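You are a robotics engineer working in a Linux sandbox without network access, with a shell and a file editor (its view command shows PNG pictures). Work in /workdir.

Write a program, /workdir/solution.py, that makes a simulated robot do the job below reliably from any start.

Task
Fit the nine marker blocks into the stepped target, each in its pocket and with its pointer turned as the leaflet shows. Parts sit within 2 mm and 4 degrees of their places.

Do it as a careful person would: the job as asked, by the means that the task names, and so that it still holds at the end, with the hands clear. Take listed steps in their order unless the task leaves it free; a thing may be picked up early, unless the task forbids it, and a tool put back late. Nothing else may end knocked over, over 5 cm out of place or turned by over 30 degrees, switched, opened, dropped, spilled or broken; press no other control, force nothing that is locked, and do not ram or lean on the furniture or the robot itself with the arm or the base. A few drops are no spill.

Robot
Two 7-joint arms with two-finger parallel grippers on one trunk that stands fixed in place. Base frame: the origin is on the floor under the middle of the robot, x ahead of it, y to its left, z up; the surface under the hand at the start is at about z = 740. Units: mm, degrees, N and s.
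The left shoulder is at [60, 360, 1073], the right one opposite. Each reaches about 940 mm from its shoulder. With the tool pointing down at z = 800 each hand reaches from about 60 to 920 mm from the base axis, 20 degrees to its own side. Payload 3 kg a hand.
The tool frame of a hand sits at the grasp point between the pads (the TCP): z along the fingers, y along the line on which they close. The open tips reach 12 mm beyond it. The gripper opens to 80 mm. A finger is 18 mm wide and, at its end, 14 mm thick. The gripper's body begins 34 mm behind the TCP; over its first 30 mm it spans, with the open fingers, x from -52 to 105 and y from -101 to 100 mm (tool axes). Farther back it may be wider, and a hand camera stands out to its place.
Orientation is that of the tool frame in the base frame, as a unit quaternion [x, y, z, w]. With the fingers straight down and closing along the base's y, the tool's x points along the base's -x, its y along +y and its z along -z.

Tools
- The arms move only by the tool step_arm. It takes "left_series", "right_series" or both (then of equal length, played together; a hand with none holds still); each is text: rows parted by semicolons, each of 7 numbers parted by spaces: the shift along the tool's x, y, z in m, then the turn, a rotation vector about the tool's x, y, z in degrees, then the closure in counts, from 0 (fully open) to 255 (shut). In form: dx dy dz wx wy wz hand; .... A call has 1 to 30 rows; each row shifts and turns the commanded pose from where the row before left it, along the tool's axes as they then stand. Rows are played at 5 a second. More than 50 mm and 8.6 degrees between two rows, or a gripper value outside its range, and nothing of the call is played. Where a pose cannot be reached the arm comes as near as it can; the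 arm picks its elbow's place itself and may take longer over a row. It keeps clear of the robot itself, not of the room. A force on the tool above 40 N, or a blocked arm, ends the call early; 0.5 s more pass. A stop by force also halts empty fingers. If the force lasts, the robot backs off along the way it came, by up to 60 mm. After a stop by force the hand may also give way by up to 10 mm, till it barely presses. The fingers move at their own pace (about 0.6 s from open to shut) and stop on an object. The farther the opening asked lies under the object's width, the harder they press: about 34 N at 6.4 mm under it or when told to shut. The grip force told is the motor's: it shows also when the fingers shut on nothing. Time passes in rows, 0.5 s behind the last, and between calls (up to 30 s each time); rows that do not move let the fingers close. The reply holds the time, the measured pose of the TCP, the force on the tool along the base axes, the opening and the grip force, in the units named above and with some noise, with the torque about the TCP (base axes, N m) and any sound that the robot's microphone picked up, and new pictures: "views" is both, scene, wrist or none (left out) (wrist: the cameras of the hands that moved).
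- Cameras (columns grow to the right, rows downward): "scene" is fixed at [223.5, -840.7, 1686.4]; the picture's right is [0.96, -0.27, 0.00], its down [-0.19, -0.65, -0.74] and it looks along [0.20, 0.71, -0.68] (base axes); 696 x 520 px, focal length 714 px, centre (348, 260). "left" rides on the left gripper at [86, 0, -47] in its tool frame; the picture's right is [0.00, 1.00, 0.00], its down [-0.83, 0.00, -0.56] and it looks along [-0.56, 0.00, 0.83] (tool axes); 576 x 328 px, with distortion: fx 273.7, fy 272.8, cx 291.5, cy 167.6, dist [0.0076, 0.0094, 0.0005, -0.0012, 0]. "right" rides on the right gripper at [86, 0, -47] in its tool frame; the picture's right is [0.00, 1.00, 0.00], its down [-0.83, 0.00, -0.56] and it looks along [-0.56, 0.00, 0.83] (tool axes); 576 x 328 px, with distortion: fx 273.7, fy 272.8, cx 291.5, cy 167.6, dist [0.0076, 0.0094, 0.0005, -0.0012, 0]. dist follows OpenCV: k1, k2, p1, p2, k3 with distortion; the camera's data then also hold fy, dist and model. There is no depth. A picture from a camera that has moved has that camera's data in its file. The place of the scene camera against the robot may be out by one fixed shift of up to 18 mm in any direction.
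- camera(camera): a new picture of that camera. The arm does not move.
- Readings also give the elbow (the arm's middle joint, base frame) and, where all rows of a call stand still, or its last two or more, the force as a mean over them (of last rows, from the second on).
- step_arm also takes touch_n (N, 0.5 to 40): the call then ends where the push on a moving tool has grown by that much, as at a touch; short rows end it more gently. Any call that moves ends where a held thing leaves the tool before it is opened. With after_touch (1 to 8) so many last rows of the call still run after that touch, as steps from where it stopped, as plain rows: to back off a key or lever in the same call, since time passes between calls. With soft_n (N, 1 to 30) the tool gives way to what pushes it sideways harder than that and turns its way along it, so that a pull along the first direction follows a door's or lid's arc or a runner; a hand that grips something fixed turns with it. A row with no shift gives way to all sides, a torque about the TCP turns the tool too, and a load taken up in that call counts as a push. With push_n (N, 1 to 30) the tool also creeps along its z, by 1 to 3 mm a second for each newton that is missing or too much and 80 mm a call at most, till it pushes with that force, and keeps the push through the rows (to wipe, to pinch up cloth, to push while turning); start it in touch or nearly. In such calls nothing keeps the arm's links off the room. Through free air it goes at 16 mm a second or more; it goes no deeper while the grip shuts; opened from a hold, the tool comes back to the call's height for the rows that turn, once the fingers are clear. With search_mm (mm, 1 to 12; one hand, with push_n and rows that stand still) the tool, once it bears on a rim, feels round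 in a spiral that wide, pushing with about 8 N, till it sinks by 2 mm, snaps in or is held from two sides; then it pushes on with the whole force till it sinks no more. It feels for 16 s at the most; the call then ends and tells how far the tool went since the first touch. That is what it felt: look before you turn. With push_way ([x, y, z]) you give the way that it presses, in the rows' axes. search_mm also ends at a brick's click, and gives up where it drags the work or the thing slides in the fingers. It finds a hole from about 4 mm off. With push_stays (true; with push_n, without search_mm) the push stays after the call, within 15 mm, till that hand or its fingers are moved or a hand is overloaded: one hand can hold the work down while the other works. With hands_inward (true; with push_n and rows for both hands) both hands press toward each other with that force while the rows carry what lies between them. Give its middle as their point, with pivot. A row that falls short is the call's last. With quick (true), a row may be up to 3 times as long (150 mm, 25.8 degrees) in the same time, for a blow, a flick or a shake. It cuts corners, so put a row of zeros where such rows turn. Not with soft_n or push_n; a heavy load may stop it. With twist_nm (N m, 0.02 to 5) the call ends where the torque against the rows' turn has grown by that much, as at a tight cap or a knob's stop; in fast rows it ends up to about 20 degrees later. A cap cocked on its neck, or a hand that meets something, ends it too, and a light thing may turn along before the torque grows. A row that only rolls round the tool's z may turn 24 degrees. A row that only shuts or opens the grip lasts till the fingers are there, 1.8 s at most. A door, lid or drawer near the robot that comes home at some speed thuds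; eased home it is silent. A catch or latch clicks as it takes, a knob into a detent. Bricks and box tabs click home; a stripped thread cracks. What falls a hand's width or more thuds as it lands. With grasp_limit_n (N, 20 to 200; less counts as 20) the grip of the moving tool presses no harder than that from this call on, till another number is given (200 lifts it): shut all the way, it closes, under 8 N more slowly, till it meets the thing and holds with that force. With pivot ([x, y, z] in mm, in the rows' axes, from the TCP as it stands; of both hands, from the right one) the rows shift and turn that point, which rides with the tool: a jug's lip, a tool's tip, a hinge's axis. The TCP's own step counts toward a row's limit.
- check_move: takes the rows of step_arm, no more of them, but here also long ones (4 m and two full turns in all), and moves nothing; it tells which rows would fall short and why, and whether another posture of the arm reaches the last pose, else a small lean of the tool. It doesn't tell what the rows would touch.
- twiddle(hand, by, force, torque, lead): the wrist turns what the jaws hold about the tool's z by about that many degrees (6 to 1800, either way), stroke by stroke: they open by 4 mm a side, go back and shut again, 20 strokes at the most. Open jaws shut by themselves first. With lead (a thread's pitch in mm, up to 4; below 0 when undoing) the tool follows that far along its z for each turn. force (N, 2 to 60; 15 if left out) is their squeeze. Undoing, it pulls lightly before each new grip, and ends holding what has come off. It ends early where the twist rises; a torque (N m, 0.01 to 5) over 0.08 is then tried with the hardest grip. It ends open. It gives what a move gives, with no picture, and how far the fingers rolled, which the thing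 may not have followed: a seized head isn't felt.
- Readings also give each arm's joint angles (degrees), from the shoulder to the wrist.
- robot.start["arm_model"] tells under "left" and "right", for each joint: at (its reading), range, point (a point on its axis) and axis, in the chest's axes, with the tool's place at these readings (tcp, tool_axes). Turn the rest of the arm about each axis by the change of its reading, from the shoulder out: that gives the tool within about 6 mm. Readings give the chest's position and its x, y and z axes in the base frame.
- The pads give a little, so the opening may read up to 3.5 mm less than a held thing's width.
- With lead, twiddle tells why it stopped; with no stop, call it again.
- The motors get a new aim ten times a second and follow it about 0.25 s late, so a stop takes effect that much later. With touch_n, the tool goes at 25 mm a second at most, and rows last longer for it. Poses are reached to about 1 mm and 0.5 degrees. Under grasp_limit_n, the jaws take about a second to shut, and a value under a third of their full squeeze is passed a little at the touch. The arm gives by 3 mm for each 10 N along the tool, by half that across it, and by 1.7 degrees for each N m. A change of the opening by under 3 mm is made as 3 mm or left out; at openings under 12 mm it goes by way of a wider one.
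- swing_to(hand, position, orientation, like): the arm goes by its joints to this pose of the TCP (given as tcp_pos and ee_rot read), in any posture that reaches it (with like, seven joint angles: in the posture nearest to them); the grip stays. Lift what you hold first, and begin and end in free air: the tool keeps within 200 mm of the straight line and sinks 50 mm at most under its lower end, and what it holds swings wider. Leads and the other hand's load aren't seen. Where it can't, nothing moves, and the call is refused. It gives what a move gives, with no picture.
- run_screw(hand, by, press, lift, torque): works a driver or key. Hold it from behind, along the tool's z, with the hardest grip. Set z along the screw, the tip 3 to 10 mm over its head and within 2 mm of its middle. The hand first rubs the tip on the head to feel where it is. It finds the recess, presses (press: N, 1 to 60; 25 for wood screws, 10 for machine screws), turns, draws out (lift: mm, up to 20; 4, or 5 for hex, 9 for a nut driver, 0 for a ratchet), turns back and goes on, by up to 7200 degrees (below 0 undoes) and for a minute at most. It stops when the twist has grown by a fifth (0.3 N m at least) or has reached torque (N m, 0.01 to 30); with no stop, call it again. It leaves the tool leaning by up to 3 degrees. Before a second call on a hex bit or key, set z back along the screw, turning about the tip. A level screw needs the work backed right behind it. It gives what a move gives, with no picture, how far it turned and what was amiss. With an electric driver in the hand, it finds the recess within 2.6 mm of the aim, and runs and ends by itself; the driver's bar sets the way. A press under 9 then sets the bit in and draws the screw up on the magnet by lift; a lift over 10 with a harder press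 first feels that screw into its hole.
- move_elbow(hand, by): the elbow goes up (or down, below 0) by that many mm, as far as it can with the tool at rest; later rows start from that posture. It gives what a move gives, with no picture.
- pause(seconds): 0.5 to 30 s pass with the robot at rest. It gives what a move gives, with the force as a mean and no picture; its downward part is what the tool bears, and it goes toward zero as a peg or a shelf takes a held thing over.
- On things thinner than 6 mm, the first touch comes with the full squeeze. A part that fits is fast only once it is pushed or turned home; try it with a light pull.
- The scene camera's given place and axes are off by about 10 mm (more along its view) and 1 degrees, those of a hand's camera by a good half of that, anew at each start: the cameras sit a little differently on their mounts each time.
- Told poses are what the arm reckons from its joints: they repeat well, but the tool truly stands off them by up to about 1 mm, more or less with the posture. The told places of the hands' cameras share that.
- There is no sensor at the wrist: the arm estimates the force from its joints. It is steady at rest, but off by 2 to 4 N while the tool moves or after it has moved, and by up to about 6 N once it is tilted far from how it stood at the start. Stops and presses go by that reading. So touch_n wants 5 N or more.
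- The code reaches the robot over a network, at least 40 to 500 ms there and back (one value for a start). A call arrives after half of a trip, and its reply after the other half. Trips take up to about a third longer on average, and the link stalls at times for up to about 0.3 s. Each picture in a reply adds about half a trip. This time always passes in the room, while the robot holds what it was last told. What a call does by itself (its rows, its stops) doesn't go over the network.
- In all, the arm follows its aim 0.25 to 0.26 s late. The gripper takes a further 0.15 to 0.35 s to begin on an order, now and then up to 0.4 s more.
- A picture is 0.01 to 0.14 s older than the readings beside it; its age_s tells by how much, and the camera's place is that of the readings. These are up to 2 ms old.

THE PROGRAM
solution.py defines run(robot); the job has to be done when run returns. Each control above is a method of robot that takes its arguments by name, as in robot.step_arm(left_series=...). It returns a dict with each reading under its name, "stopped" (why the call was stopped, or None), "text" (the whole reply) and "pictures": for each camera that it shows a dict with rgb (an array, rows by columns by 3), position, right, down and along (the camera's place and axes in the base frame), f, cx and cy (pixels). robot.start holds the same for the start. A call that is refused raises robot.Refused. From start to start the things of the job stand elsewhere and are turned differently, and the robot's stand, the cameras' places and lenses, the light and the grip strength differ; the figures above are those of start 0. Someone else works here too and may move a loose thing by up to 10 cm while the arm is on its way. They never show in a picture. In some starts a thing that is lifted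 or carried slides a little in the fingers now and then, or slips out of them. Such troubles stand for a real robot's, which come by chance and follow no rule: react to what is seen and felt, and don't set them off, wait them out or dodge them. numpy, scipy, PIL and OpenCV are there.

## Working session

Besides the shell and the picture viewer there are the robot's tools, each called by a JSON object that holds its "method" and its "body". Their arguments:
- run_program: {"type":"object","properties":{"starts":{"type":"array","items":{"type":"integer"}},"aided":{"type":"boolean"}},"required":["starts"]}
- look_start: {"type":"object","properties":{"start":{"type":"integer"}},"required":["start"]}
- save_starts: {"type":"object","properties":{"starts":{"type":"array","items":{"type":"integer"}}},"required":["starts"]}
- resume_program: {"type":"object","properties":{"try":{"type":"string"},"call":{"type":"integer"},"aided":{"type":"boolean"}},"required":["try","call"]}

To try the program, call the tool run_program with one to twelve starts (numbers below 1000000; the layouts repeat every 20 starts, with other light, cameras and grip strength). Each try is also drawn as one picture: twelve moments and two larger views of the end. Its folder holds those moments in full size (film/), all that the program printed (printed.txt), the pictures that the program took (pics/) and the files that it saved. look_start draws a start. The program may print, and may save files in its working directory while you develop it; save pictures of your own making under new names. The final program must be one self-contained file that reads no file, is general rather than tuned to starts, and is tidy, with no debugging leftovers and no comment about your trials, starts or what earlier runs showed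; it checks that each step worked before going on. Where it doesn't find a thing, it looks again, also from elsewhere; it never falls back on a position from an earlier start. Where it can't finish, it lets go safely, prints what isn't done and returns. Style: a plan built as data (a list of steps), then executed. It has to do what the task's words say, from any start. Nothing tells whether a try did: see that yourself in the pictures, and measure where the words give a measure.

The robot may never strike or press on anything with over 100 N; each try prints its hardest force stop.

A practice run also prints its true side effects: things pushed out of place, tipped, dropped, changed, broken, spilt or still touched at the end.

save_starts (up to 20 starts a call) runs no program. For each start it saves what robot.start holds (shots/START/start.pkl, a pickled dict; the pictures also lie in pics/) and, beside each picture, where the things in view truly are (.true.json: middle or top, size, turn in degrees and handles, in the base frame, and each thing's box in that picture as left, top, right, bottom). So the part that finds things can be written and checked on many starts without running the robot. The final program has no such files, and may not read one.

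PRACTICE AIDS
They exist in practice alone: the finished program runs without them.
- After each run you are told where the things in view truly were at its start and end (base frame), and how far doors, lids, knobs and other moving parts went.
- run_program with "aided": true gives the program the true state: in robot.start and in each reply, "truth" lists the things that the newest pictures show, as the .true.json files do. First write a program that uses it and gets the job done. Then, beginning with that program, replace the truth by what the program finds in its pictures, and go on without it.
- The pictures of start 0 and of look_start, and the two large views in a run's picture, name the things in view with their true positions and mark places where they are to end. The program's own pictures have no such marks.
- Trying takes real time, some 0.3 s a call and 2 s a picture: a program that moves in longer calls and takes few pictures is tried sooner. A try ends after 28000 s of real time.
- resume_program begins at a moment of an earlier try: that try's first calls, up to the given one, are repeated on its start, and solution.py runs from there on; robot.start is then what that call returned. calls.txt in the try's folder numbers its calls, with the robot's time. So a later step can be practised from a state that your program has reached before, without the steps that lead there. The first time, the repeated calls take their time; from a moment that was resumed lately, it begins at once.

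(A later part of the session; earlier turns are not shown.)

{"method": "run_program", "body": {"starts": [200,201,203,205,207,208,210,211,212,214,216,217], "aided": true}}

```text
start 200: the program ran to its end; ended at 380 s after 237 calls; force stops 0; side effects: none; picture: runs/014_start200/film.png
truly, at the start (base frame, mm): marker block middle [598.0, -151.0, 752.0], turned 137.0 degrees; marker block middle [524.0, 250.0, 752.0], turned 127.0 degrees; marker block middle [444.0, 227.0, 752.0], turned 1.0 degrees; marker block middle [367.0, 32.0, 752.0], turned -115.0 degrees; marker block middle [359.0, 120.0, 752.0], turned 139.0 degrees; marker block middle [596.0, 325.0, 752.0], turned -135.0 degrees; marker block middle [411.0, -182.0, 752.0], turned -3.0 degrees; marker block middle [319.0, 196.0, 752.0], turned -42.0 degrees; marker block middle [294.0, 47.0, 752.0], turned -126.0 degrees; marker tin middle [444.0, 397.0, 752.0], turned -95.0 degrees; pocket camera middle [535.0, 397.0, 754.0], turned -86.0 degrees; brown mailer right inner wall middle [388.0, 487.0, 741.0], turned to 0.0 degrees (shut 90.0, open 0.0); brown mailer right wall top middle [388.0, 515.0, 741.0], turned to -0.0 degrees (shut 90.0, open 0.0); leaflet middle [762.0, 52.0, 873.0], turned -84.0 degrees; brown mailer right back ear middle [463.0, 550.0, 741.0], turned to 0.0 degrees (shut 90.0, open 0.0); brown mailer right outer wall middle [388.0, 543.0, 741.0], turned to -0.0 degrees (shut 90.0, open 0.0)
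truly, at the end (base frame, mm): marker block middle [458.0, 126.0, 764.0], turned 0.0 degrees; marker block middle [458.0, 55.0, 764.0], turned -90.0 degrees; marker block middle [458.0, -15.0, 764.0], turned 90.0 degrees; marker block middle [514.0, 126.0, 780.0], turned 180.0 degrees; marker block middle [514.0, 56.0, 780.0], turned 90.0 degrees; marker block middle [514.0, -15.0, 780.0], turned 0.0 degrees; marker block middle [570.0, 125.0, 796.0], turned -90.0 degrees; marker block middle [570.0, 55.0, 796.0], turned 180.0 degrees; marker block middle [571.0, -15.0, 796.0], turned 0.0 degrees; red plug middle [447.0, -481.0, 747.0], turned -90.0 degrees; wiring chart middle [768.0, -560.0, 873.0], turned -90.0 degrees; leaflet middle [802.0, 665.0, 873.0], turned -90.0 degrees
truly, parts that move: brown mailer right inner wall turns from 90 (shut) to 0 (open) degrees: 0 at the start, 0 to 0 on the way, 0 at the end; brown mailer right wall top turns from 90 (shut) to 0 (open) degrees: -0 at the start, -0 to -0 on the way, -0 at the end; brown mailer right back ear turns from 90 (shut) to 0 (open) degrees: 0 at the start, 0 to 0 on the way, 0 at the end; brown mailer right outer wall turns from 90 (shut) to 0 (open) degrees: -0 at the start, -0 to -0 on the way, -0 at the end; brown mailer back wall turns from 90 (shut) to 0 (open) degrees: -0 at the start, -0 to -0 on the way, -0 at the end; brown mailer lid turns from 90 (shut) to 0 (open) degrees: -0 at the start, -0 to -0 on the way, -0 at the end; brown mailer right lid wing turns from 90 (shut) to 0 (open) degrees: 0 at the start, 0 to 0 on the way, 0 at the end; brown mailer tuck flap turns from 90 (shut) to 0 (open) degrees: -0 at the start, -0 to -0 on the way, -0 at the end
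fit the blue block: the right hand did not arrive: stopped in row 5 (right hand): the held thing left the tool
All nine blocks are in their pockets.
real 467 s, cpu 43 s, robot 380 s, calls 238

start 201: the program ran to its end; ended at 350 s after 212 calls; force stops 0; side effects: none; picture: runs/014_start201/film.png
truly, at the start (base frame, mm): marker block middle [554.0, -101.0, 752.0], turned 124.0 degrees; marker block middle [600.0, 276.0, 752.0], turned -120.0 degrees; marker block middle [465.0, -143.0, 752.0], turned -116.0 degrees; marker block middle [779.0, -152.0, 752.0], turned -5.0 degrees; marker block middle [447.0, -38.0, 752.0], turned 124.0 degrees; marker block middle [417.0, 302.0, 752.0], turned -62.0 degrees; marker block middle [335.0, 123.0, 752.0], turned -52.0 degrees; marker block middle [423.0, 135.0, 752.0], turned 68.0 degrees; marker block middle [411.0, 65.0, 752.0], turned 88.0 degrees; green plug middle [499.0, -274.0, 747.0], turned -90.0 degrees; green plug middle [499.0, -326.0, 747.0], turned -90.0 degrees; red plug middle [497.0, -379.0, 747.0], turned -90.0 degrees; green lead middle [399.0, -300.0, 743.0]; red plug middle [497.0, -431.0, 747.0], turned -90.0 degrees; pocket camera middle [585.0, 447.0, 754.0], turned -86.0 degrees; marker tin middle [494.0, 447.0, 752.0], turned -95.0 degrees
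truly, at the end (base frame, mm): marker block middle [508.0, 176.0, 764.0], turned 0.0 degrees; marker block middle [508.0, 105.0, 764.0], turned -90.0 degrees; marker block middle [508.0, 35.0, 764.0], turned 90.0 degrees; marker block middle [564.0, 175.0, 780.0], turned 180.0 degrees; marker block middle [564.0, 105.0, 780.0], turned 90.0 degrees; marker block middle [564.0, 35.0, 780.0], turned 0.0 degrees; marker block middle [620.0, 175.0, 796.0], turned -90.0 degrees; marker block middle [620.0, 106.0, 796.0], turned -180.0 degrees; marker block middle [620.0, 36.0, 796.0], turned 0.0 degrees; marker tin middle [494.0, 447.0, 752.0], turned -95.0 degrees; pocket camera middle [585.0, 447.0, 754.0], turned -86.0 degrees; red plug middle [497.0, -431.0, 747.0], turned -90.0 degrees; red lead middle [400.0, -405.0, 743.0]; red plug middle [497.0, -379.0, 747.0], turned -90.0 degrees; wiring chart middle [818.0, -510.0, 873.0], turned -90.0 degrees; green plug middle [499.0, -326.0, 747.0], turned -90.0 degrees
truly, parts that move: brown mailer right back ear turns from 90 (shut) to 0 (open) degrees: 0 at the start, 0 to 0 on the way, 0 at the end; brown mailer back wall turns from 90 (shut) to 0 (open) degrees: -0 at the start, -0 to -0 on the way, -0 at the end; brown mailer right outer wall turns from 90 (shut) to 0 (open) degrees: -0 at the start, -0 to -0 on the way, -0 at the end; brown mailer right lid wing turns from 90 (shut) to 0 (open) degrees: 0 at the start, 0 to 0 on the way, 0 at the end; brown mailer right wall top turns from 90 (shut) to 0 (open) degrees: -0 at the start, -0 to -0 on the way, -0 at the end; brown mailer lid turns from 90 (shut) to 0 (open) degrees: -0 at the start, -0 to -0 on the way, -0 at the end; brown mailer right inner wall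 turns from 90 (shut) to 0 (open) degrees: 0 at the start, 0 to 0 on the way, 0 at the end
All nine blocks are in their pockets.
real 442 s, cpu 42 s, robot 350 s, calls 213

start 203: the program ran to its end; ended at 405 s after 220 calls; force stops 0; side effects: none; picture: runs/014_start203/film.png
truly, at the start (base frame, mm): marker block middle [510.0, -241.0, 752.0], turned 163.0 degrees; marker block middle [292.0, 139.0, 752.0], turned -68.0 degrees; marker block middle [579.0, 106.0, 752.0], turned 52.0 degrees; marker block middle [302.0, -210.0, 752.0], turned 12.0 degrees; marker block middle [384.0, -43.0, 752.0], turned 167.0 degrees; marker block middle [605.0, 186.0, 752.0], turned 69.0 degrees; marker block middle [367.0, -127.0, 752.0], turned 65.0 degrees; marker block middle [468.0, 162.0, 752.0], turned -73.0 degrees; marker block middle [517.0, -315.0, 752.0], turned -155.0 degrees; green plug middle [449.0, -424.0, 747.0], turned -90.0 degrees; green plug middle [449.0, -476.0, 747.0], turned -90.0 degrees; pocket camera middle [535.0, 296.0, 754.0], turned -86.0 degrees; marker tin middle [444.0, 297.0, 752.0], turned -95.0 degrees; green lead middle [349.0, -450.0, 743.0]; leaflet middle [753.0, -90.0, 873.0], turned -84.0 degrees; red plug middle [447.0, -529.0, 747.0], turned -90.0 degrees
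truly, at the end (base frame, mm): marker block middle [458.0, 25.0, 764.0], turned 0.0 degrees; marker block middle [458.0, -45.0, 764.0], turned -90.0 degrees; marker block middle [458.0, -115.0, 764.0], turned 90.0 degrees; marker block middle [514.0, 25.0, 780.0], turned 180.0 degrees; marker block middle [514.0, -45.0, 780.0], turned 90.0 degrees; marker block middle [514.0, -115.0, 780.0], turned 0.0 degrees; marker block middle [570.0, 25.0, 796.0], turned -90.0 degrees; marker block middle [570.0, -45.0, 796.0], turned 180.0 degrees; marker block middle [570.0, -115.0, 796.0], turned 0.0 degrees; red plug middle [447.0, -581.0, 747.0], turned -90.0 degrees; red plug middle [447.0, -529.0, 747.0], turned -90.0 degrees; green plug middle [449.0, -476.0, 747.0], turned -90.0 degrees; wiring chart middle [768.0, -660.0, 873.0], turned -90.0 degrees; pocket camera middle [535.0, 296.0, 754.0], turned -86.0 degrees; marker tin middle [444.0, 297.0, 752.0], turned -95.0 degrees
truly, parts that move: brown mailer back wall turns from 90 (shut) to 0 (open) degrees: -0 at the start, -0 to -0 on the way, -0 at the end; brown mailer lid turns from 90 (shut) to 0 (open) degrees: -0 at the start, -0 to -0 on the way, -0 at the end; brown mailer tuck flap turns from 90 (shut) to 0 (open) degrees: -0 at the start, -0 to -0 on the way, -0 at the end; brown mailer right lid wing turns from 90 (shut) to 0 (open) degrees: 0 at the start, 0 to 0 on the way, 0 at the end; brown mailer right back ear turns from 90 (shut) to 0 (open) degrees: 0 at the start, 0 to 0 on the way, 0 at the end; brown mailer right outer wall turns from 90 (shut) to 0 (open) degrees: -0 at the start, -0 to -0 on the way, -0 at the end; brown mailer right inner wall turns from 90 (shut) to 0 (open) degrees: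 0 at the start, 0 to 0 on the way, 0 at the end; brown mailer right wall top turns from 90 (shut) to 0 (open) degrees: -0 at the start, -0 to -0 on the way, -0 at the end
All nine blocks are in their pockets.
real 479 s, cpu 40 s, robot 405 s, calls 221

start 205: the program ran to its end; ended at 381 s after 219 calls; force stops 0; side effects: none; picture: runs/014_start205/film.png
truly, at the start (base frame, mm): marker block middle [788.0, -188.0, 752.0], turned 65.0 degrees; marker block middle [796.0, 171.0, 752.0], turned 73.0 degrees; marker block middle [529.0, 218.0, 752.0], turned -38.0 degrees; marker block middle [617.0, -167.0, 752.0], turned -50.0 degrees; marker block middle [495.0, 38.0, 752.0], turned -68.0 degrees; marker block middle [780.0, 243.0, 752.0], turned 5.0 degrees; marker block middle [533.0, -144.0, 752.0], turned 87.0 degrees; marker block middle [706.0, 216.0, 752.0], turned -122.0 degrees; marker block middle [718.0, -193.0, 752.0], turned -94.0 degrees; marker tin middle [644.0, 347.0, 752.0], turned -95.0 degrees; pocket camera middle [735.0, 346.0, 754.0], turned -86.0 degrees; green lead middle [549.0, -400.0, 743.0]; green plug middle [649.0, -374.0, 747.0], turned -90.0 degrees; brown mailer right inner wall middle [588.0, 437.0, 741.0], turned to 0.0 degrees (shut 90.0, open 0.0); green plug middle [649.0, -426.0, 747.0], turned -90.0 degrees
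truly, at the end (base frame, mm): marker block middle [658.0, 75.0, 764.0], turned 0.0 degrees; marker block middle [658.0, 5.0, 764.0], turned -90.0 degrees; marker block middle [658.0, -65.0, 764.0], turned 90.0 degrees; marker block middle [714.0, 75.0, 780.0], turned -180.0 degrees; marker block middle [714.0, 5.0, 780.0], turned 90.0 degrees; marker block middle [714.0, -65.0, 780.0], turned 0.0 degrees; marker block middle [770.0, 75.0, 796.0], turned -90.0 degrees; marker block middle [770.0, 5.0, 796.0], turned 180.0 degrees; marker block middle [770.0, -65.0, 796.0], turned 1.0 degrees; red lead middle [549.0, -505.0, 743.0]; red plug middle [647.0, -531.0, 747.0], turned -90.0 degrees; red plug middle [647.0, -479.0, 747.0], turned -90.0 degrees; green lead middle [549.0, -400.0, 743.0]; green plug middle [649.0, -426.0, 747.0], turned -90.0 degrees; green plug middle [649.0, -374.0, 747.0], turned -90.0 degrees; pocket camera middle [735.0, 346.0, 754.0], turned -86.0 degrees
truly, parts that move: brown mailer right inner wall turns from 90 (shut) to 0 (open) degrees: 0 at the start, 0 to 0 on the way, 0 at the end; brown mailer back wall turns from 90 (shut) to 0 (open) degrees: -0 at the start, -0 to -0 on the way, -0 at the end; brown mailer right outer wall turns from 90 (shut) to 0 (open) degrees: -0 at the start, -0 to -0 on the way, -0 at the end; brown mailer right wall top turns from 90 (shut) to 0 (open) degrees: -0 at the start, -0 to -0 on the way, -0 at the end; brown mailer right back ear turns from 90 (shut) to 0 (open) degrees: 0 at the start, 0 to 0 on the way, 0 at the end; brown mailer lid turns from 90 (shut) to 0 (open) degrees: -0 at the start, -0 to -0 on the way, -0 at the end; brown mailer right front ear turns from 90 (shut) to 0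 (open) degrees: -0 at the start, -0 to -0 on the way, -0 at the end; brown mailer front wall turns from 90 (shut) to 0 (open) degrees: 0 at the start, 0 to 0 on the way, 0 at the end
All nine blocks are in their pockets.
real 454 s, cpu 39 s, robot 381 s, calls 220

start 207: the program ran to its end; ended at 344 s after 197 calls; force stops 0; side effects: none; picture: runs/014_start207/film.png
truly, at the start (base frame, mm): marker block middle [624.0, -182.0, 752.0], turned -84.0 degrees; marker block middle [552.0, 208.0, 752.0], turned 139.0 degrees; marker block middle [411.0, 235.0, 752.0], turned -77.0 degrees; marker block middle [453.0, -182.0, 752.0], turned -76.0 degrees; marker block middle [422.0, 91.0, 752.0], turned 32.0 degrees; marker block middle [393.0, 162.0, 752.0], turned 61.0 degrees; marker block middle [361.0, -28.0, 752.0], turned -144.0 degrees; marker block middle [446.0, -114.0, 752.0], turned -165.0 degrees; marker block middle [455.0, -257.0, 752.0], turned 62.0 degrees; green plug middle [499.0, -374.0, 747.0], turned -90.0 degrees; green plug middle [499.0, -426.0, 747.0], turned -90.0 degrees; pocket camera middle [585.0, 347.0, 754.0], turned -86.0 degrees; marker tin middle [494.0, 347.0, 752.0], turned -95.0 degrees; red plug middle [497.0, -479.0, 747.0], turned -90.0 degrees; green lead middle [399.0, -400.0, 743.0]; leaflet middle [824.0, 4.0, 873.0], turned -91.0 degrees
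truly, at the end (base frame, mm): marker block middle [508.0, 76.0, 764.0], turned 0.0 degrees; marker block middle [508.0, 5.0, 764.0], turned -90.0 degrees; marker block middle [509.0, -65.0, 764.0], turned 90.0 degrees; marker block middle [564.0, 75.0, 780.0], turned -180.0 degrees; marker block middle [564.0, 5.0, 780.0], turned 90.0 degrees; marker block middle [565.0, -64.0, 780.0], turned 0.0 degrees; marker block middle [620.0, 75.0, 796.0], turned -90.0 degrees; marker block middle [620.0, 5.0, 796.0], turned -180.0 degrees; marker block middle [620.0, -64.0, 796.0], turned 0.0 degrees; red plug middle [497.0, -531.0, 747.0], turned -90.0 degrees; red plug middle [497.0, -479.0, 747.0], turned -90.0 degrees; red lead middle [400.0, -505.0, 743.0]; green plug middle [499.0, -426.0, 747.0], turned -90.0 degrees; green lead middle [399.0, -400.0, 743.0]; wiring chart middle [818.0, -610.0, 873.0], turned -90.0 degrees
truly, parts that move: brown mailer back wall turns from 90 (shut) to 0 (open) degrees: -0 at the start, -0 to -0 on the way, -0 at the end; brown mailer lid turns from 90 (shut) to 0 (open) degrees: -0 at the start, -0 to -0 on the way, -0 at the end; brown mailer right back ear turns from 90 (shut) to 0 (open) degrees: 0 at the start, 0 to 0 on the way, 0 at the end; brown mailer right outer wall turns from 90 (shut) to 0 (open) degrees: -0 at the start, -0 to -0 on the way, -0 at the end; brown mailer right lid wing turns from 90 (shut) to 0 (open) degrees: 0 at the start, 0 to 0 on the way, 0 at the end; brown mailer tuck flap turns from 90 (shut) to 0 (open) degrees: -0 at the start, -0 to -0 on the way, -0 at the end
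All nine blocks are in their pockets.
real 423 s, cpu 38 s, robot 344 s, calls 198

start 208: the program ran to its end; ended at 343 s after 214 calls; force stops 0; side effects: none; picture: runs/014_start208/film.png
truly, at the start (base frame, mm): marker block middle [557.0, -217.0, 752.0], turned -69.0 degrees; marker block middle [756.0, 125.0, 752.0], turned 45.0 degrees; marker block middle [510.0, -31.0, 752.0], turned -77.0 degrees; marker block middle [540.0, -287.0, 752.0], turned -102.0 degrees; marker block middle [478.0, 40.0, 752.0], turned -111.0 degrees; marker block middle [589.0, 125.0, 752.0], turned 107.0 degrees; marker block middle [508.0, 191.0, 752.0], turned 48.0 degrees; marker block middle [581.0, 186.0, 752.0], turned -93.0 degrees; marker block middle [460.0, -112.0, 752.0], turned 167.0 degrees; green plug middle [599.0, -424.0, 747.0], turned -90.0 degrees; green lead middle [499.0, -450.0, 743.0]; green plug middle [599.0, -476.0, 747.0], turned -90.0 degrees; pocket camera middle [685.0, 296.0, 754.0], turned -86.0 degrees; marker tin middle [594.0, 297.0, 752.0], turned -95.0 degrees; red plug middle [597.0, -529.0, 747.0], turned -90.0 degrees; red lead middle [499.0, -555.0, 743.0]
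truly, at the end (base frame, mm): marker block middle [608.0, 25.0, 764.0], turned 0.0 degrees; marker block middle [608.0, -45.0, 764.0], turned -90.0 degrees; marker block middle [608.0, -115.0, 764.0], turned 90.0 degrees; marker block middle [664.0, 25.0, 780.0], turned 180.0 degrees; marker block middle [664.0, -45.0, 780.0], turned 90.0 degrees; marker block middle [664.0, -115.0, 780.0], turned 0.0 degrees; red lead middle [499.0, -555.0, 743.0]; red plug middle [597.0, -581.0, 747.0], turned -90.0 degrees; red plug middle [597.0, -529.0, 747.0], turned -90.0 degrees; green plug middle [599.0, -476.0, 747.0], turned -90.0 degrees; green lead middle [499.0, -450.0, 743.0]; brown mailer right outer wall middle [538.0, 443.0, 741.0], turned to -0.0 degrees (shut 90.0, open 0.0); brown mailer right wall top middle [538.0, 415.0, 741.0], turned to -0.0 degrees (shut 90.0, open 0.0); green plug middle [599.0, -424.0, 747.0], turned -90.0 degrees; brown mailer right inner wall middle [538.0, 387.0, 741.0], turned to 0.0 degrees (shut 90.0, open 0.0); marker tin middle [594.0, 297.0, 752.0], turned -95.0 degrees
truly, parts that move: brown mailer back wall turns from 90 (shut) to 0 (open) degrees: -0 at the start, -0 to -0 on the way, -0 at the end; brown mailer right outer wall turns from 90 (shut) to 0 (open) degrees: -0 at the start, -0 to -0 on the way, -0 at the end; brown mailer lid turns from 90 (shut) to 0 (open) degrees: -0 at the start, -0 to -0 on the way, -0 at the end; brown mailer right back ear turns from 90 (shut) to 0 (open) degrees: 0 at the start, 0 to 0 on the way, 0 at the end; brown mailer right wall top turns from 90 (shut) to 0 (open) degrees: -0 at the start, -0 to -0 on the way, -0 at the end; brown mailer right inner wall turns from 90 (shut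) to 0 (open) degrees: 0 at the start, 0 to 0 on the way, 0 at the end; brown mailer right lid wing turns from 90 (shut) to 0 (open) degrees: 0 at the start, 0 to 0 on the way, 0 at the end; brown mailer left front ear turns from 90 (shut) to 0 (open) degrees: -0 at the start, -0 to -0 on the way, -0 at the end
All nine blocks are in their pockets.
real 432 s, cpu 39 s, robot 343 s, calls 215

start 210: the program ran to its end; ended at 327 s after 198 calls; force stops 0; side effects: none; picture: runs/014_start210/film.png
truly, at the start (base frame, mm): marker block middle [313.0, -213.0, 752.0], turned 168.0 degrees; marker block middle [561.0, 162.0, 752.0], turned -158.0 degrees; marker block middle [376.0, 83.0, 752.0], turned -70.0 degrees; marker block middle [377.0, -138.0, 752.0], turned 111.0 degrees; marker block middle [508.0, 231.0, 752.0], turned -111.0 degrees; marker block middle [425.0, 178.0, 752.0], turned -62.0 degrees; marker block middle [279.0, 45.0, 752.0], turned 166.0 degrees; marker block middle [303.0, -46.0, 752.0], turned 45.0 degrees; marker block middle [449.0, -231.0, 752.0], turned 146.0 degrees; green plug middle [449.0, -374.0, 747.0], turned -90.0 degrees; marker tin middle [444.0, 347.0, 752.0], turned -95.0 degrees; pocket camera middle [535.0, 346.0, 754.0], turned -86.0 degrees; green plug middle [449.0, -426.0, 747.0], turned -90.0 degrees; red plug middle [447.0, -479.0, 747.0], turned -90.0 degrees; green lead middle [349.0, -400.0, 743.0]; brown mailer right inner wall middle [388.0, 437.0, 741.0], turned to 0.0 degrees (shut 90.0, open 0.0)
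truly, at the end (base frame, mm): marker block middle [458.0, 75.0, 764.0], turned 0.0 degrees; marker block middle [458.0, 5.0, 764.0], turned -90.0 degrees; marker block middle [458.0, -65.0, 764.0], turned 90.0 degrees; marker block middle [514.0, 75.0, 780.0], turned -180.0 degrees; marker block middle [514.0, 5.0, 780.0], turned 90.0 degrees; marker block middle [514.0, -65.0, 780.0], turned 0.0 degrees; marker block middle [570.0, 75.0, 796.0], turned -90.0 degrees; marker block middle [570.0, 5.0, 796.0], turned -180.0 degrees; marker block middle [570.0, -65.0, 796.0], turned 0.0 degrees; red plug middle [447.0, -531.0, 747.0], turned -90.0 degrees; red plug middle [447.0, -479.0, 747.0], turned -90.0 degrees; red lead middle [349.0, -505.0, 743.0]; green plug middle [449.0, -426.0, 747.0], turned -90.0 degrees; wiring chart middle [768.0, -610.0, 873.0], turned -90.0 degrees; green plug middle [449.0, -374.0, 747.0], turned -90.0 degrees; green lead middle [349.0, -400.0, 743.0]
truly, parts that move: brown mailer right inner wall turns from 90 (shut) to 0 (open) degrees: 0 at the start, 0 to 0 on the way, 0 at the end; brown mailer back wall turns from 90 (shut) to 0 (open) degrees: -0 at the start, -0 to -0 on the way, -0 at the end; brown mailer lid turns from 90 (shut) to 0 (open) degrees: -0 at the start, -0 to -0 on the way, -0 at the end; brown mailer tuck flap turns from 90 (shut) to 0 (open) degrees: -0 at the start, -0 to -0 on the way, -0 at the end; brown mailer right lid wing turns from 90 (shut) to 0 (open) degrees: 0 at the start, 0 to 0 on the way, 0 at the end; brown mailer right back ear turns from 90 (shut) to 0 (open) degrees: 0 at the start, 0 to 0 on the way, 0 at the end; brown mailer right outer wall turns from 90 (shut) to 0 (open) degrees: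 -0 at the start, -0 to -0 on the way, -0 at the end; brown mailer right wall top turns from 90 (shut) to 0 (open) degrees: -0 at the start, -0 to -0 on the way, -0 at the end
All nine blocks are in their pockets.
real 419 s, cpu 41 s, robot 327 s, calls 199

start 211: the program ran to its end; ended at 389 s after 227 calls; force stops 0; side effects: none; picture: runs/014_start211/film.png
truly, at the start (base frame, mm): marker block middle [431.0, -300.0, 752.0], turned 165.0 degrees; marker block middle [290.0, -163.0, 752.0], turned 89.0 degrees; marker block middle [396.0, -151.0, 752.0], turned 167.0 degrees; marker block middle [651.0, -297.0, 752.0], turned -44.0 degrees; marker block middle [511.0, 60.0, 752.0], turned 59.0 degrees; marker block middle [356.0, -70.0, 752.0], turned 109.0 degrees; marker block middle [417.0, -224.0, 752.0], turned 74.0 degrees; marker block middle [323.0, 115.0, 752.0], turned -59.0 degrees; marker block middle [340.0, -283.0, 752.0], turned -157.0 degrees; leaflet middle [751.0, -41.0, 873.0], turned -90.0 degrees; green plug middle [449.0, -474.0, 747.0], turned -90.0 degrees; marker tin middle [444.0, 247.0, 752.0], turned -95.0 degrees; pocket camera middle [535.0, 247.0, 754.0], turned -86.0 degrees; green lead middle [349.0, -500.0, 743.0]; green plug middle [449.0, -526.0, 747.0], turned -90.0 degrees; red plug middle [447.0, -579.0, 747.0], turned -90.0 degrees
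truly, at the end (base frame, mm): marker block middle [458.0, -24.0, 764.0], turned 0.0 degrees; marker block middle [458.0, -95.0, 764.0], turned -90.0 degrees; marker block middle [458.0, -165.0, 764.0], turned 90.0 degrees; marker block middle [514.0, -25.0, 780.0], turned -180.0 degrees; marker block middle [514.0, -95.0, 780.0], turned 90.0 degrees; marker block middle [515.0, -165.0, 780.0], turned 0.0 degrees; marker block middle [570.0, -25.0, 796.0], turned -90.0 degrees; marker block middle [570.0, -95.0, 796.0], turned 180.0 degrees; marker block middle [570.0, -165.0, 796.0], turned 0.0 degrees; red plug middle [447.0, -631.0, 747.0], turned -90.0 degrees; brown mailer left lid wing middle [542.0, 622.0, 741.0], turned to 0.0 degrees (shut 90.0, open 0.0); red plug middle [447.0, -579.0, 747.0], turned -90.0 degrees; green plug middle [449.0, -526.0, 747.0], turned -90.0 degrees; brown mailer back wall middle [465.0, 515.0, 741.0], turned to -0.0 degrees (shut 90.0, open 0.0); brown mailer lid middle [541.0, 515.0, 741.0], turned to -0.0 degrees (shut 90.0, open 0.0); red lead middle [350.0, -605.0, 743.0]
truly, parts that move: brown mailer left lid wing turns from 90 (shut) to 0 (open) degrees: 0 at the start, 0 to 0 on the way, 0 at the end; brown mailer back wall turns from 90 (shut) to 0 (open) degrees: -0 at the start, -0 to -0 on the way, -0 at the end; brown mailer lid turns from 90 (shut) to 0 (open) degrees: -0 at the start, -0 to -0 on the way, -0 at the end; brown mailer tuck flap turns from 90 (shut) to 0 (open) degrees: -0 at the start, -0 to -0 on the way, -0 at the end; brown mailer right lid wing turns from 90 (shut) to 0 (open) degrees: 0 at the start, 0 to 0 on the way, 0 at the end; brown mailer right back ear turns from 90 (shut) to 0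 (open) degrees: 0 at the start, 0 to 0 on the way, 0 at the end; brown mailer right inner wall turns from 90 (shut) to 0 (open) degrees: 0 at the start, 0 to 0 on the way, 0 at the end
All nine blocks are in their pockets.
real 476 s, cpu 42 s, robot 389 s, calls 228

start 212: the program ran to its end; ended at 483 s after 233 calls; force stops 0; side effects: none; picture: runs/014_start212/film.png
truly, at the start (base frame, mm): marker block middle [657.0, -214.0, 752.0], turned 1.0 degrees; marker block middle [510.0, 199.0, 752.0], turned -100.0 degrees; marker block middle [405.0, -216.0, 752.0], turned 148.0 degrees; marker block middle [467.0, -62.0, 752.0], turned -15.0 degrees; marker block middle [390.0, -103.0, 752.0], turned 176.0 degrees; marker block middle [677.0, 264.0, 752.0], turned -89.0 degrees; marker block middle [504.0, -142.0, 752.0], turned 158.0 degrees; marker block middle [591.0, 220.0, 752.0], turned -102.0 degrees; marker block middle [565.0, -270.0, 752.0], turned -21.0 degrees; green plug middle [549.0, -374.0, 747.0], turned -90.0 degrees; green plug middle [549.0, -426.0, 747.0], turned -90.0 degrees; leaflet middle [862.0, -9.0, 873.0], turned -109.0 degrees; green lead middle [449.0, -400.0, 743.0]; red plug middle [547.0, -479.0, 747.0], turned -90.0 degrees; red plug middle [547.0, -531.0, 747.0], turned -90.0 degrees; red lead middle [450.0, -505.0, 743.0]
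truly, at the end (base frame, mm): marker block middle [558.0, 76.0, 764.0], turned 0.0 degrees; marker block middle [558.0, 5.0, 764.0], turned -90.0 degrees; marker block middle [558.0, -65.0, 764.0], turned 90.0 degrees; marker block middle [614.0, 75.0, 780.0], turned 180.0 degrees; marker block middle [614.0, 5.0, 780.0], turned 90.0 degrees; marker block middle [614.0, -65.0, 780.0], turned 0.0 degrees; marker block middle [670.0, 75.0, 796.0], turned -90.0 degrees; marker block middle [670.0, 5.0, 796.0], turned -180.0 degrees; marker block middle [670.0, -65.0, 796.0], turned -1.0 degrees; red plug middle [547.0, -531.0, 747.0], turned -90.0 degrees; red lead middle [450.0, -505.0, 743.0]; red plug middle [547.0, -479.0, 747.0], turned -90.0 degrees; green plug middle [549.0, -426.0, 747.0], turned -90.0 degrees; green lead middle [449.0, -400.0, 743.0]; green plug middle [549.0, -374.0, 747.0], turned -90.0 degrees; marker tin middle [544.0, 347.0, 752.0], turned -95.0 degrees
truly, parts that move: brown mailer back wall turns from 90 (shut) to 0 (open) degrees: -0 at the start, -0 to -0 on the way, -0 at the end; brown mailer lid turns from 90 (shut) to 0 (open) degrees: -0 at the start, -0 to -0 on the way, -0 at the end; brown mailer right outer wall turns from 90 (shut) to 0 (open) degrees: -0 at the start, -0 to -0 on the way, -0 at the end; brown mailer right back ear turns from 90 (shut) to 0 (open) degrees: 0 at the start, 0 to 0 on the way, 0 at the end; brown mailer right wall top turns from 90 (shut) to 0 (open) degrees: -0 at the start, -0 to -0 on the way, -0 at the end; brown mailer right lid wing turns from 90 (shut) to 0 (open) degrees: 0 at the start, 0 to 0 on the way, 0 at the end
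fit the yellow block: the right hand did not arrive: stopped in row 3 (right hand): the held thing left the to
fit the purple block: the left hand did not arrive: stopped in row 3 (left hand): the held thing left the tool
All nine blocks are in their pockets.
real 541 s, cpu 40 s, robot 483 s, calls 234

start 214: the program ran to its end; ended at 363 s after 193 calls; force stops 0; side effects: none; picture: runs/014_start214/film.png
truly, at the start (base frame, mm): marker block middle [400.0, -78.0, 752.0], turned -9.0 degrees; marker block middle [433.0, 180.0, 752.0], turned 34.0 degrees; marker block middle [401.0, -191.0, 752.0], turned -15.0 degrees; marker block middle [282.0, -73.0, 752.0], turned 152.0 degrees; marker block middle [351.0, 144.0, 752.0], turned 119.0 degrees; marker block middle [529.0, 136.0, 752.0], turned 107.0 degrees; marker block middle [301.0, -159.0, 752.0], turned 86.0 degrees; marker block middle [376.0, 21.0, 752.0], turned 166.0 degrees; marker block middle [326.0, -259.0, 752.0], turned 97.0 degrees; green plug middle [449.0, -424.0, 747.0], turned -90.0 degrees; green plug middle [449.0, -476.0, 747.0], turned -90.0 degrees; red plug middle [447.0, -529.0, 747.0], turned -90.0 degrees; green lead middle [349.0, -450.0, 743.0]; marker tin middle [444.0, 297.0, 752.0], turned -95.0 degrees; red plug middle [447.0, -581.0, 747.0], turned -90.0 degrees; pocket camera middle [535.0, 297.0, 754.0], turned -86.0 degrees
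truly, at the end (base frame, mm): marker block middle [458.0, 25.0, 764.0], turned 0.0 degrees; marker block middle [458.0, -45.0, 764.0], turned -90.0 degrees; marker block middle [458.0, -115.0, 764.0], turned 90.0 degrees; marker block middle [514.0, 25.0, 780.0], turned 180.0 degrees; marker block middle [514.0, -45.0, 780.0], turned 90.0 degrees; marker block middle [514.0, -114.0, 780.0], turned 0.0 degrees; marker block middle [570.0, 25.0, 796.0], turned -90.0 degrees; marker block middle [570.0, -45.0, 796.0], turned -180.0 degrees; marker block middle [570.0, -115.0, 796.0], turned 0.0 degrees; red plug middle [447.0, -581.0, 747.0], turned -90.0 degrees; red plug middle [447.0, -529.0, 747.0], turned -90.0 degrees; green plug middle [449.0, -476.0, 747.0], turned -90.0 degrees; wiring chart middle [768.0, -660.0, 873.0], turned -90.0 degrees; marker tin middle [444.0, 297.0, 752.0], turned -95.0 degrees
truly, parts that move: brown mailer back wall turns from 90 (shut) to 0 (open) degrees: -0 at the start, -0 to -0 on the way, -0 at the end; brown mailer lid turns from 90 (shut) to 0 (open) degrees: -0 at the start, -0 to -0 on the way, -0 at the end; brown mailer tuck flap turns from 90 (shut) to 0 (open) degrees: -0 at the start, -0 to -0 on the way, -0 at the end; brown mailer right lid wing turns from 90 (shut) to 0 (open) degrees: 0 at the start, 0 to 0 on the way, 0 at the end; brown mailer right back ear turns from 90 (shut) to 0 (open) degrees: 0 at the start, 0 to 0 on the way, 0 at the end; brown mailer right outer wall turns from 90 (shut) to 0 (open) degrees: -0 at the start, -0 to -0 on the way, -0 at the end; brown mailer right inner wall turns from 90 (shut) to 0 (open) degrees: 0 at the start, 0 to 0 on the way, 0 at the end; brown mailer right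 wall top turns from 90 (shut) to 0 (open) degrees: -0 at the start, -0 to -0 on the way, -0 at the end
All nine blocks are in their pockets.
real 429 s, cpu 37 s, robot 363 s, calls 194

start 216: the program ran to its end; ended at 401 s after 219 calls; force stops 0; side effects: none; picture: runs/014_start216/film.png
truly, at the start (base frame, mm): marker block middle [689.0, -243.0, 752.0], turned -173.0 degrees; marker block middle [425.0, -53.0, 752.0], turned -99.0 degrees; marker block middle [495.0, -261.0, 752.0], turned 131.0 degrees; marker block middle [445.0, -177.0, 752.0], turned 149.0 degrees; marker block middle [654.0, 154.0, 752.0], turned -16.0 degrees; marker block middle [554.0, 211.0, 752.0], turned -113.0 degrees; marker block middle [580.0, -176.0, 752.0], turned 93.0 degrees; marker block middle [446.0, 171.0, 752.0], turned -139.0 degrees; marker block middle [406.0, 72.0, 752.0], turned 27.0 degrees; pocket camera middle [585.0, 346.0, 754.0], turned -86.0 degrees; leaflet middle [825.0, 30.0, 873.0], turned -99.0 degrees; green plug middle [499.0, -374.0, 747.0], turned -90.0 degrees; green plug middle [499.0, -426.0, 747.0], turned -90.0 degrees; red plug middle [497.0, -479.0, 747.0], turned -90.0 degrees; green lead middle [399.0, -400.0, 743.0]; red plug middle [497.0, -531.0, 747.0], turned -90.0 degrees
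truly, at the end (base frame, mm): marker block middle [508.0, 75.0, 764.0], turned 0.0 degrees; marker block middle [508.0, 5.0, 764.0], turned -90.0 degrees; marker block middle [508.0, -65.0, 764.0], turned 90.0 degrees; marker block middle [564.0, 75.0, 780.0], turned 180.0 degrees; marker block middle [564.0, 5.0, 780.0], turned 90.0 degrees; marker block middle [564.0, -65.0, 780.0], turned 0.0 degrees; marker block middle [620.0, 75.0, 796.0], turned -90.0 degrees; marker block middle [620.0, 5.0, 796.0], turned 180.0 degrees; marker block middle [620.0, -65.0, 796.0], turned 0.0 degrees; red plug middle [497.0, -531.0, 747.0], turned -90.0 degrees; red plug middle [497.0, -479.0, 747.0], turned -90.0 degrees; red lead middle [399.0, -505.0, 743.0]; green plug middle [499.0, -426.0, 747.0], turned -90.0 degrees; wiring chart middle [818.0, -610.0, 873.0], turned -90.0 degrees; marker tin middle [494.0, 347.0, 752.0], turned -95.0 degrees
truly, parts that move: brown mailer back wall turns from 90 (shut) to 0 (open) degrees: -0 at the start, -0 to -0 on the way, -0 at the end; brown mailer lid turns from 90 (shut) to 0 (open) degrees: -0 at the start, -0 to -0 on the way, -0 at the end; brown mailer right back ear turns from 90 (shut) to 0 (open) degrees: 0 at the start, 0 to 0 on the way, 0 at the end; brown mailer right outer wall turns from 90 (shut) to 0 (open) degrees: -0 at the start, -0 to -0 on the way, -0 at the end; brown mailer right lid wing turns from 90 (shut) to 0 (open) degrees: 0 at the start, 0 to 0 on the way, 0 at the end; brown mailer tuck flap turns from 90 (shut) to 0 (open) degrees: -0 at the start, -0 to -0 on the way, -0 at the end; brown mailer right inner wall turns from 90 (shut) to 0 (open) degrees: 0 at the start, 0 to 0 on the way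, 0 at the end; brown mailer right wall top turns from 90 (shut) to 0 (open) degrees: -0 at the start, -0 to -0 on the way, -0 at the end
All nine blocks are in their pockets.
real 478 s, cpu 42 s, robot 400 s, calls 220

start 217: the program ran to its end; ended at 372 s after 215 calls; force stops 0; side effects: none; picture: runs/014_start217/film.png
truly, at the start (base frame, mm): marker block middle [540.0, -199.0, 752.0], turned 83.0 degrees; marker block middle [714.0, 214.0, 752.0], turned 81.0 degrees; marker block middle [329.0, -4.0, 752.0], turned -31.0 degrees; marker block middle [366.0, -156.0, 752.0], turned -174.0 degrees; marker block middle [344.0, 71.0, 752.0], turned 35.0 degrees; marker block middle [297.0, 178.0, 752.0], turned -133.0 degrees; marker block middle [450.0, -167.0, 752.0], turned 36.0 degrees; marker block middle [512.0, 173.0, 752.0], turned -17.0 degrees; marker block middle [304.0, -83.0, 752.0], turned -102.0 degrees; green plug middle [449.0, -374.0, 747.0], turned -90.0 degrees; green plug middle [449.0, -426.0, 747.0], turned -90.0 degrees; red plug middle [447.0, -479.0, 747.0], turned -90.0 degrees; green lead middle [349.0, -400.0, 743.0]; pocket camera middle [535.0, 346.0, 754.0], turned -86.0 degrees; red plug middle [447.0, -531.0, 747.0], turned -90.0 degrees; marker tin middle [444.0, 347.0, 752.0], turned -95.0 degrees
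truly, at the end (base frame, mm): marker block middle [458.0, 75.0, 764.0], turned 0.0 degrees; marker block middle [458.0, 5.0, 764.0], turned -90.0 degrees; marker block middle [458.0, -65.0, 764.0], turned 90.0 degrees; marker block middle [514.0, 75.0, 780.0], turned 180.0 degrees; marker block middle [514.0, 5.0, 780.0], turned 90.0 degrees; marker block middle [514.0, -65.0, 780.0], turned 0.0 degrees; marker block middle [570.0, 75.0, 796.0], turned -90.0 degrees; marker block middle [570.0, 5.0, 796.0], turned -180.0 degrees; marker block middle [570.0, -65.0, 796.0], turned 0.0 degrees; red plug middle [447.0, -531.0, 747.0], turned -90.0 degrees; red plug middle [447.0, -479.0, 747.0], turned -90.0 degrees; red lead middle [349.0, -505.0, 743.0]; green plug middle [449.0, -426.0, 747.0], turned -90.0 degrees; wiring chart middle [768.0, -610.0, 873.0], turned -90.0 degrees; green plug middle [449.0, -374.0, 747.0], turned -90.0 degrees; green lead middle [349.0, -400.0, 743.0]
truly, parts that move: brown mailer back wall turns from 90 (shut) to 0 (open) degrees: -0 at the start, -0 to -0 on the way, -0 at the end; brown mailer lid turns from 90 (shut) to 0 (open) degrees: -0 at the start, -0 to -0 on the way, -0 at the end; brown mailer tuck flap turns from 90 (shut) to 0 (open) degrees: -0 at the start, -0 to -0 on the way, -0 at the end; brown mailer right lid wing turns from 90 (shut) to 0 (open) degrees: 0 at the start, 0 to 0 on the way, 0 at the end; brown mailer right back ear turns from 90 (shut) to 0 (open) degrees: 0 at the start, 0 to 0 on the way, 0 at the end; brown mailer right outer wall turns from 90 (shut) to 0 (open) degrees: -0 at the start, -0 to -0 on the way, -0 at the end; brown mailer right wall top turns from 90 (shut) to 0 (open) degrees: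 -0 at the start, -0 to -0 on the way, -0 at the end; brown mailer right inner wall turns from 90 (shut) to 0 (open) degrees: 0 at the start, 0 to 0 on the way, 0 at the end
All nine blocks are in their pockets.
real 464 s, cpu 40 s, robot 372 s, calls 216
```

```bash
cd /workdir && python dev/sumup.py 014 2>&1 | tail -80; ls dev; wc -l src/*
```

```text
== 014_start200 elbow 2 swing 0 moves 11 aside 1
   134   220   STOP stopped in row 5 (right hand): the held thing left the tool; the commanded pose is now the measured one
   134   220 PRINT fit the blue block: the right hand did not arrive: stopped in row 5 (right hand): the held thing left the tool; the commanded pose is 
   148   235 EXAMINE blue [447 67 764] [445.5 68.1 785.3 -135.4 0.2] [([446.0, 68.0, 773.0], 135.0, 0)]
   held: least support 0.95, most slide 8.0 mm 0.9 deg; target: least support calib 0.87 insert 0.75, most shift 0.9 spot ['0.85']
   end: most off 1.0 mm 0 deg
== 014_start201 elbow 1 swing 0 moves 10 aside 1
   held: least support 0.96, most slide 6.0 mm 1.0 deg; target: least support calib 0.84 insert 0.73, most shift 1.3 spot ['0.86']
   end: most off 1.0 mm 0 deg
== 014_start203 elbow 3 swing 0 moves 11 aside 1
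   144   261   observe 0 yellow LOST
   150   271 EXAMINE yellow [385 -170 764] [389.4 -168.2 764.8 107.9 0.2] []
   held: least support 0.85, most slide 1.3 mm 2.3 deg; target: least support calib 0.91 insert 0.79, most shift 1.2 spot ['0.79']
   end: most off 0.0 mm 0 deg
== 014_start205 elbow 4 swing 0 moves 11 aside 1
   held: least support 0.95, most slide 1.3 mm 3.4 deg; target: least support calib 0.89 insert 0.80, most shift 1.2 spot ['0.75']
   end: most off 0.0 mm 1 deg
== 014_start207 elbow 2 swing 0 moves 9 aside 0
   101   167   STOP stopped in row 2 (right hand): it sank and bears again, or is held from two sides; the commanded pose is now the measured one
   101   167     SEARCH [-0.5 0.0 -6.9] ['stopped in row 2 (right hand): it sank and bears again, or is held from two sides; the commanded pose is now th
   held: least support 0.96, most slide 0.9 mm 1.0 deg; target: least support calib 0.91 insert 0.76, most shift 0.5 spot ['0.84']
   end: most off 1.4 mm 0 deg
== 014_start208 elbow 2 swing 0 moves 10 aside 1
   held: least support 0.86, most slide 1.0 mm 0.6 deg; target: least support calib 0.88 insert 0.75, most shift 1.5 spot ['0.73']
   end: most off 0.0 mm 0 deg
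== 014_start210 elbow 3 swing 0 moves 9 aside 0
   104   166   STOP stopped in row 2 (right hand): it sank and bears again, or is held from two sides; the commanded pose is now the measured one
   104   166     SEARCH [-0.6 0.0 -6.7] ['stopped in row 2 (right hand): it sank and bears again, or is held from two sides; the commanded pose is now th
   held: least support 0.94, most slide 1.1 mm 0.9 deg; target: least support calib 0.86 insert 0.68, most shift 1.2 spot ['0.83']
   end: most off 0.0 mm 0 deg
== 014_start211 elbow 2 swing 0 moves 11 aside 2
   held: least support 0.96, most slide 1.0 mm 1.1 deg; target: least support calib 0.88 insert 0.76, most shift 0.8 spot ['0.78']
   end: most off 1.0 mm 0 deg
== 014_start212 elbow 1 swing 0 moves 11 aside 0
   120   235   STOP stopped in row 2 (left hand): it sank and bears again, or is held from two sides; the commanded pose is now the measured one
   120   235     SEARCH [-1.1 -0.6 -8.2] ['stopped in row 2 (left hand): it sank and bears again, or is held from two sides; the commanded pose is now th
   132   263   STOP stopped in row 3 (right hand): the held thing left the tool; the commanded pose is now the measured one
   132   263 PRINT fit the yellow block: the right hand did not arrive: stopped in row 3 (right hand): the held thing left the tool; the commanded pose i
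   141   281 EXAMINE yellow [440 -52 764] [442.2 -51.6 764.7 106.1 0.1] []
   166   333   STOP stopped in row 3 (left hand): the held thing left the tool; the commanded pose is now the measured one
   166   333 PRINT fit the purple block: the left hand did not arrive: stopped in row 3 (left hand): the held thing left the tool; the commanded pose is 
   174   345 EXAMINE purple [405 -214 764] [407.6 -213.4 764.0 -116.3 0.2] []
   188   388     SEARCH [-0.4 -0.1 -7.1] []
   held: least support 0.98, most slide 5.3 mm 1.1 deg; target: least support calib 0.86 insert 0.73, most shift 1.5 spot ['0.83']
   end: most off 1.0 mm 1 deg
== 014_start214 elbow 2 swing 0 moves 9 aside 0
   held: least support 1.00, most slide 1.4 mm 1.7 deg; target: least support calib 0.89 insert 0.74, most shift 1.2 spot ['0.79']
   end: most off 1.0 mm 0 deg
== 014_start216 elbow 0 swing 0 moves 11 aside 1
   208   372   STOP stopped in row 2 (right hand): it sank and bears again, or is held from two sides; the commanded pose is now the measured one
   208   372     SEARCH [-0.8 -0.9 -7.5] ['stopped in row 2 (right hand): it sank and bears again, or is held from two sides; the commanded pose is now t
   held: least support 0.94, most slide 0.9 mm 1.1 deg; target: least support calib 0.88 insert 0.65, most shift 1.3 spot ['0.84']
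   end: most off 0.0 mm 0 deg
== 014_start217 elbow 4 swing 0 moves 11 aside 1
   138   244   STOP stopped in row 2 (left hand): it sank and bears again, or is held from two sides; the commanded pose is now the measured one
   138   244     SEARCH [0.2 0.2 -6.9] ['stopped in row 2 (left hand): it sank and bears again, or is held from two sides; the commanded pose is now the 
   held: least support 0.91, most slide 1.6 mm 1.2 deg; target: least support calib 0.84 insert 0.72, most shift 1.1 spot ['0.82']
   end: most off 0.0 mm 0 deg
build.py
cal004.pkl
cam.py
drops.pkl
drops_gen.py
dropsim.py
ed.py
exlib.py
geom.pkl
geom.py
hooks.py
montage.py
off.py
plansim.py
rec.py
rep.py
sumup.py
t1.py
t10.py
t11.py
t12.py
t13.py
t14.py
t15.py
t16.py
t2.py
t3.py
t4.py
t5.py
t6.py
t7.py
t8.py
t9.py
tex.py
why.py
  229 src/1_basics.py
  499 src/2_vision.py
  200 src/3_hand.py
  308 src/4_planner.py
  372 src/5_job.py
 1608 total
```

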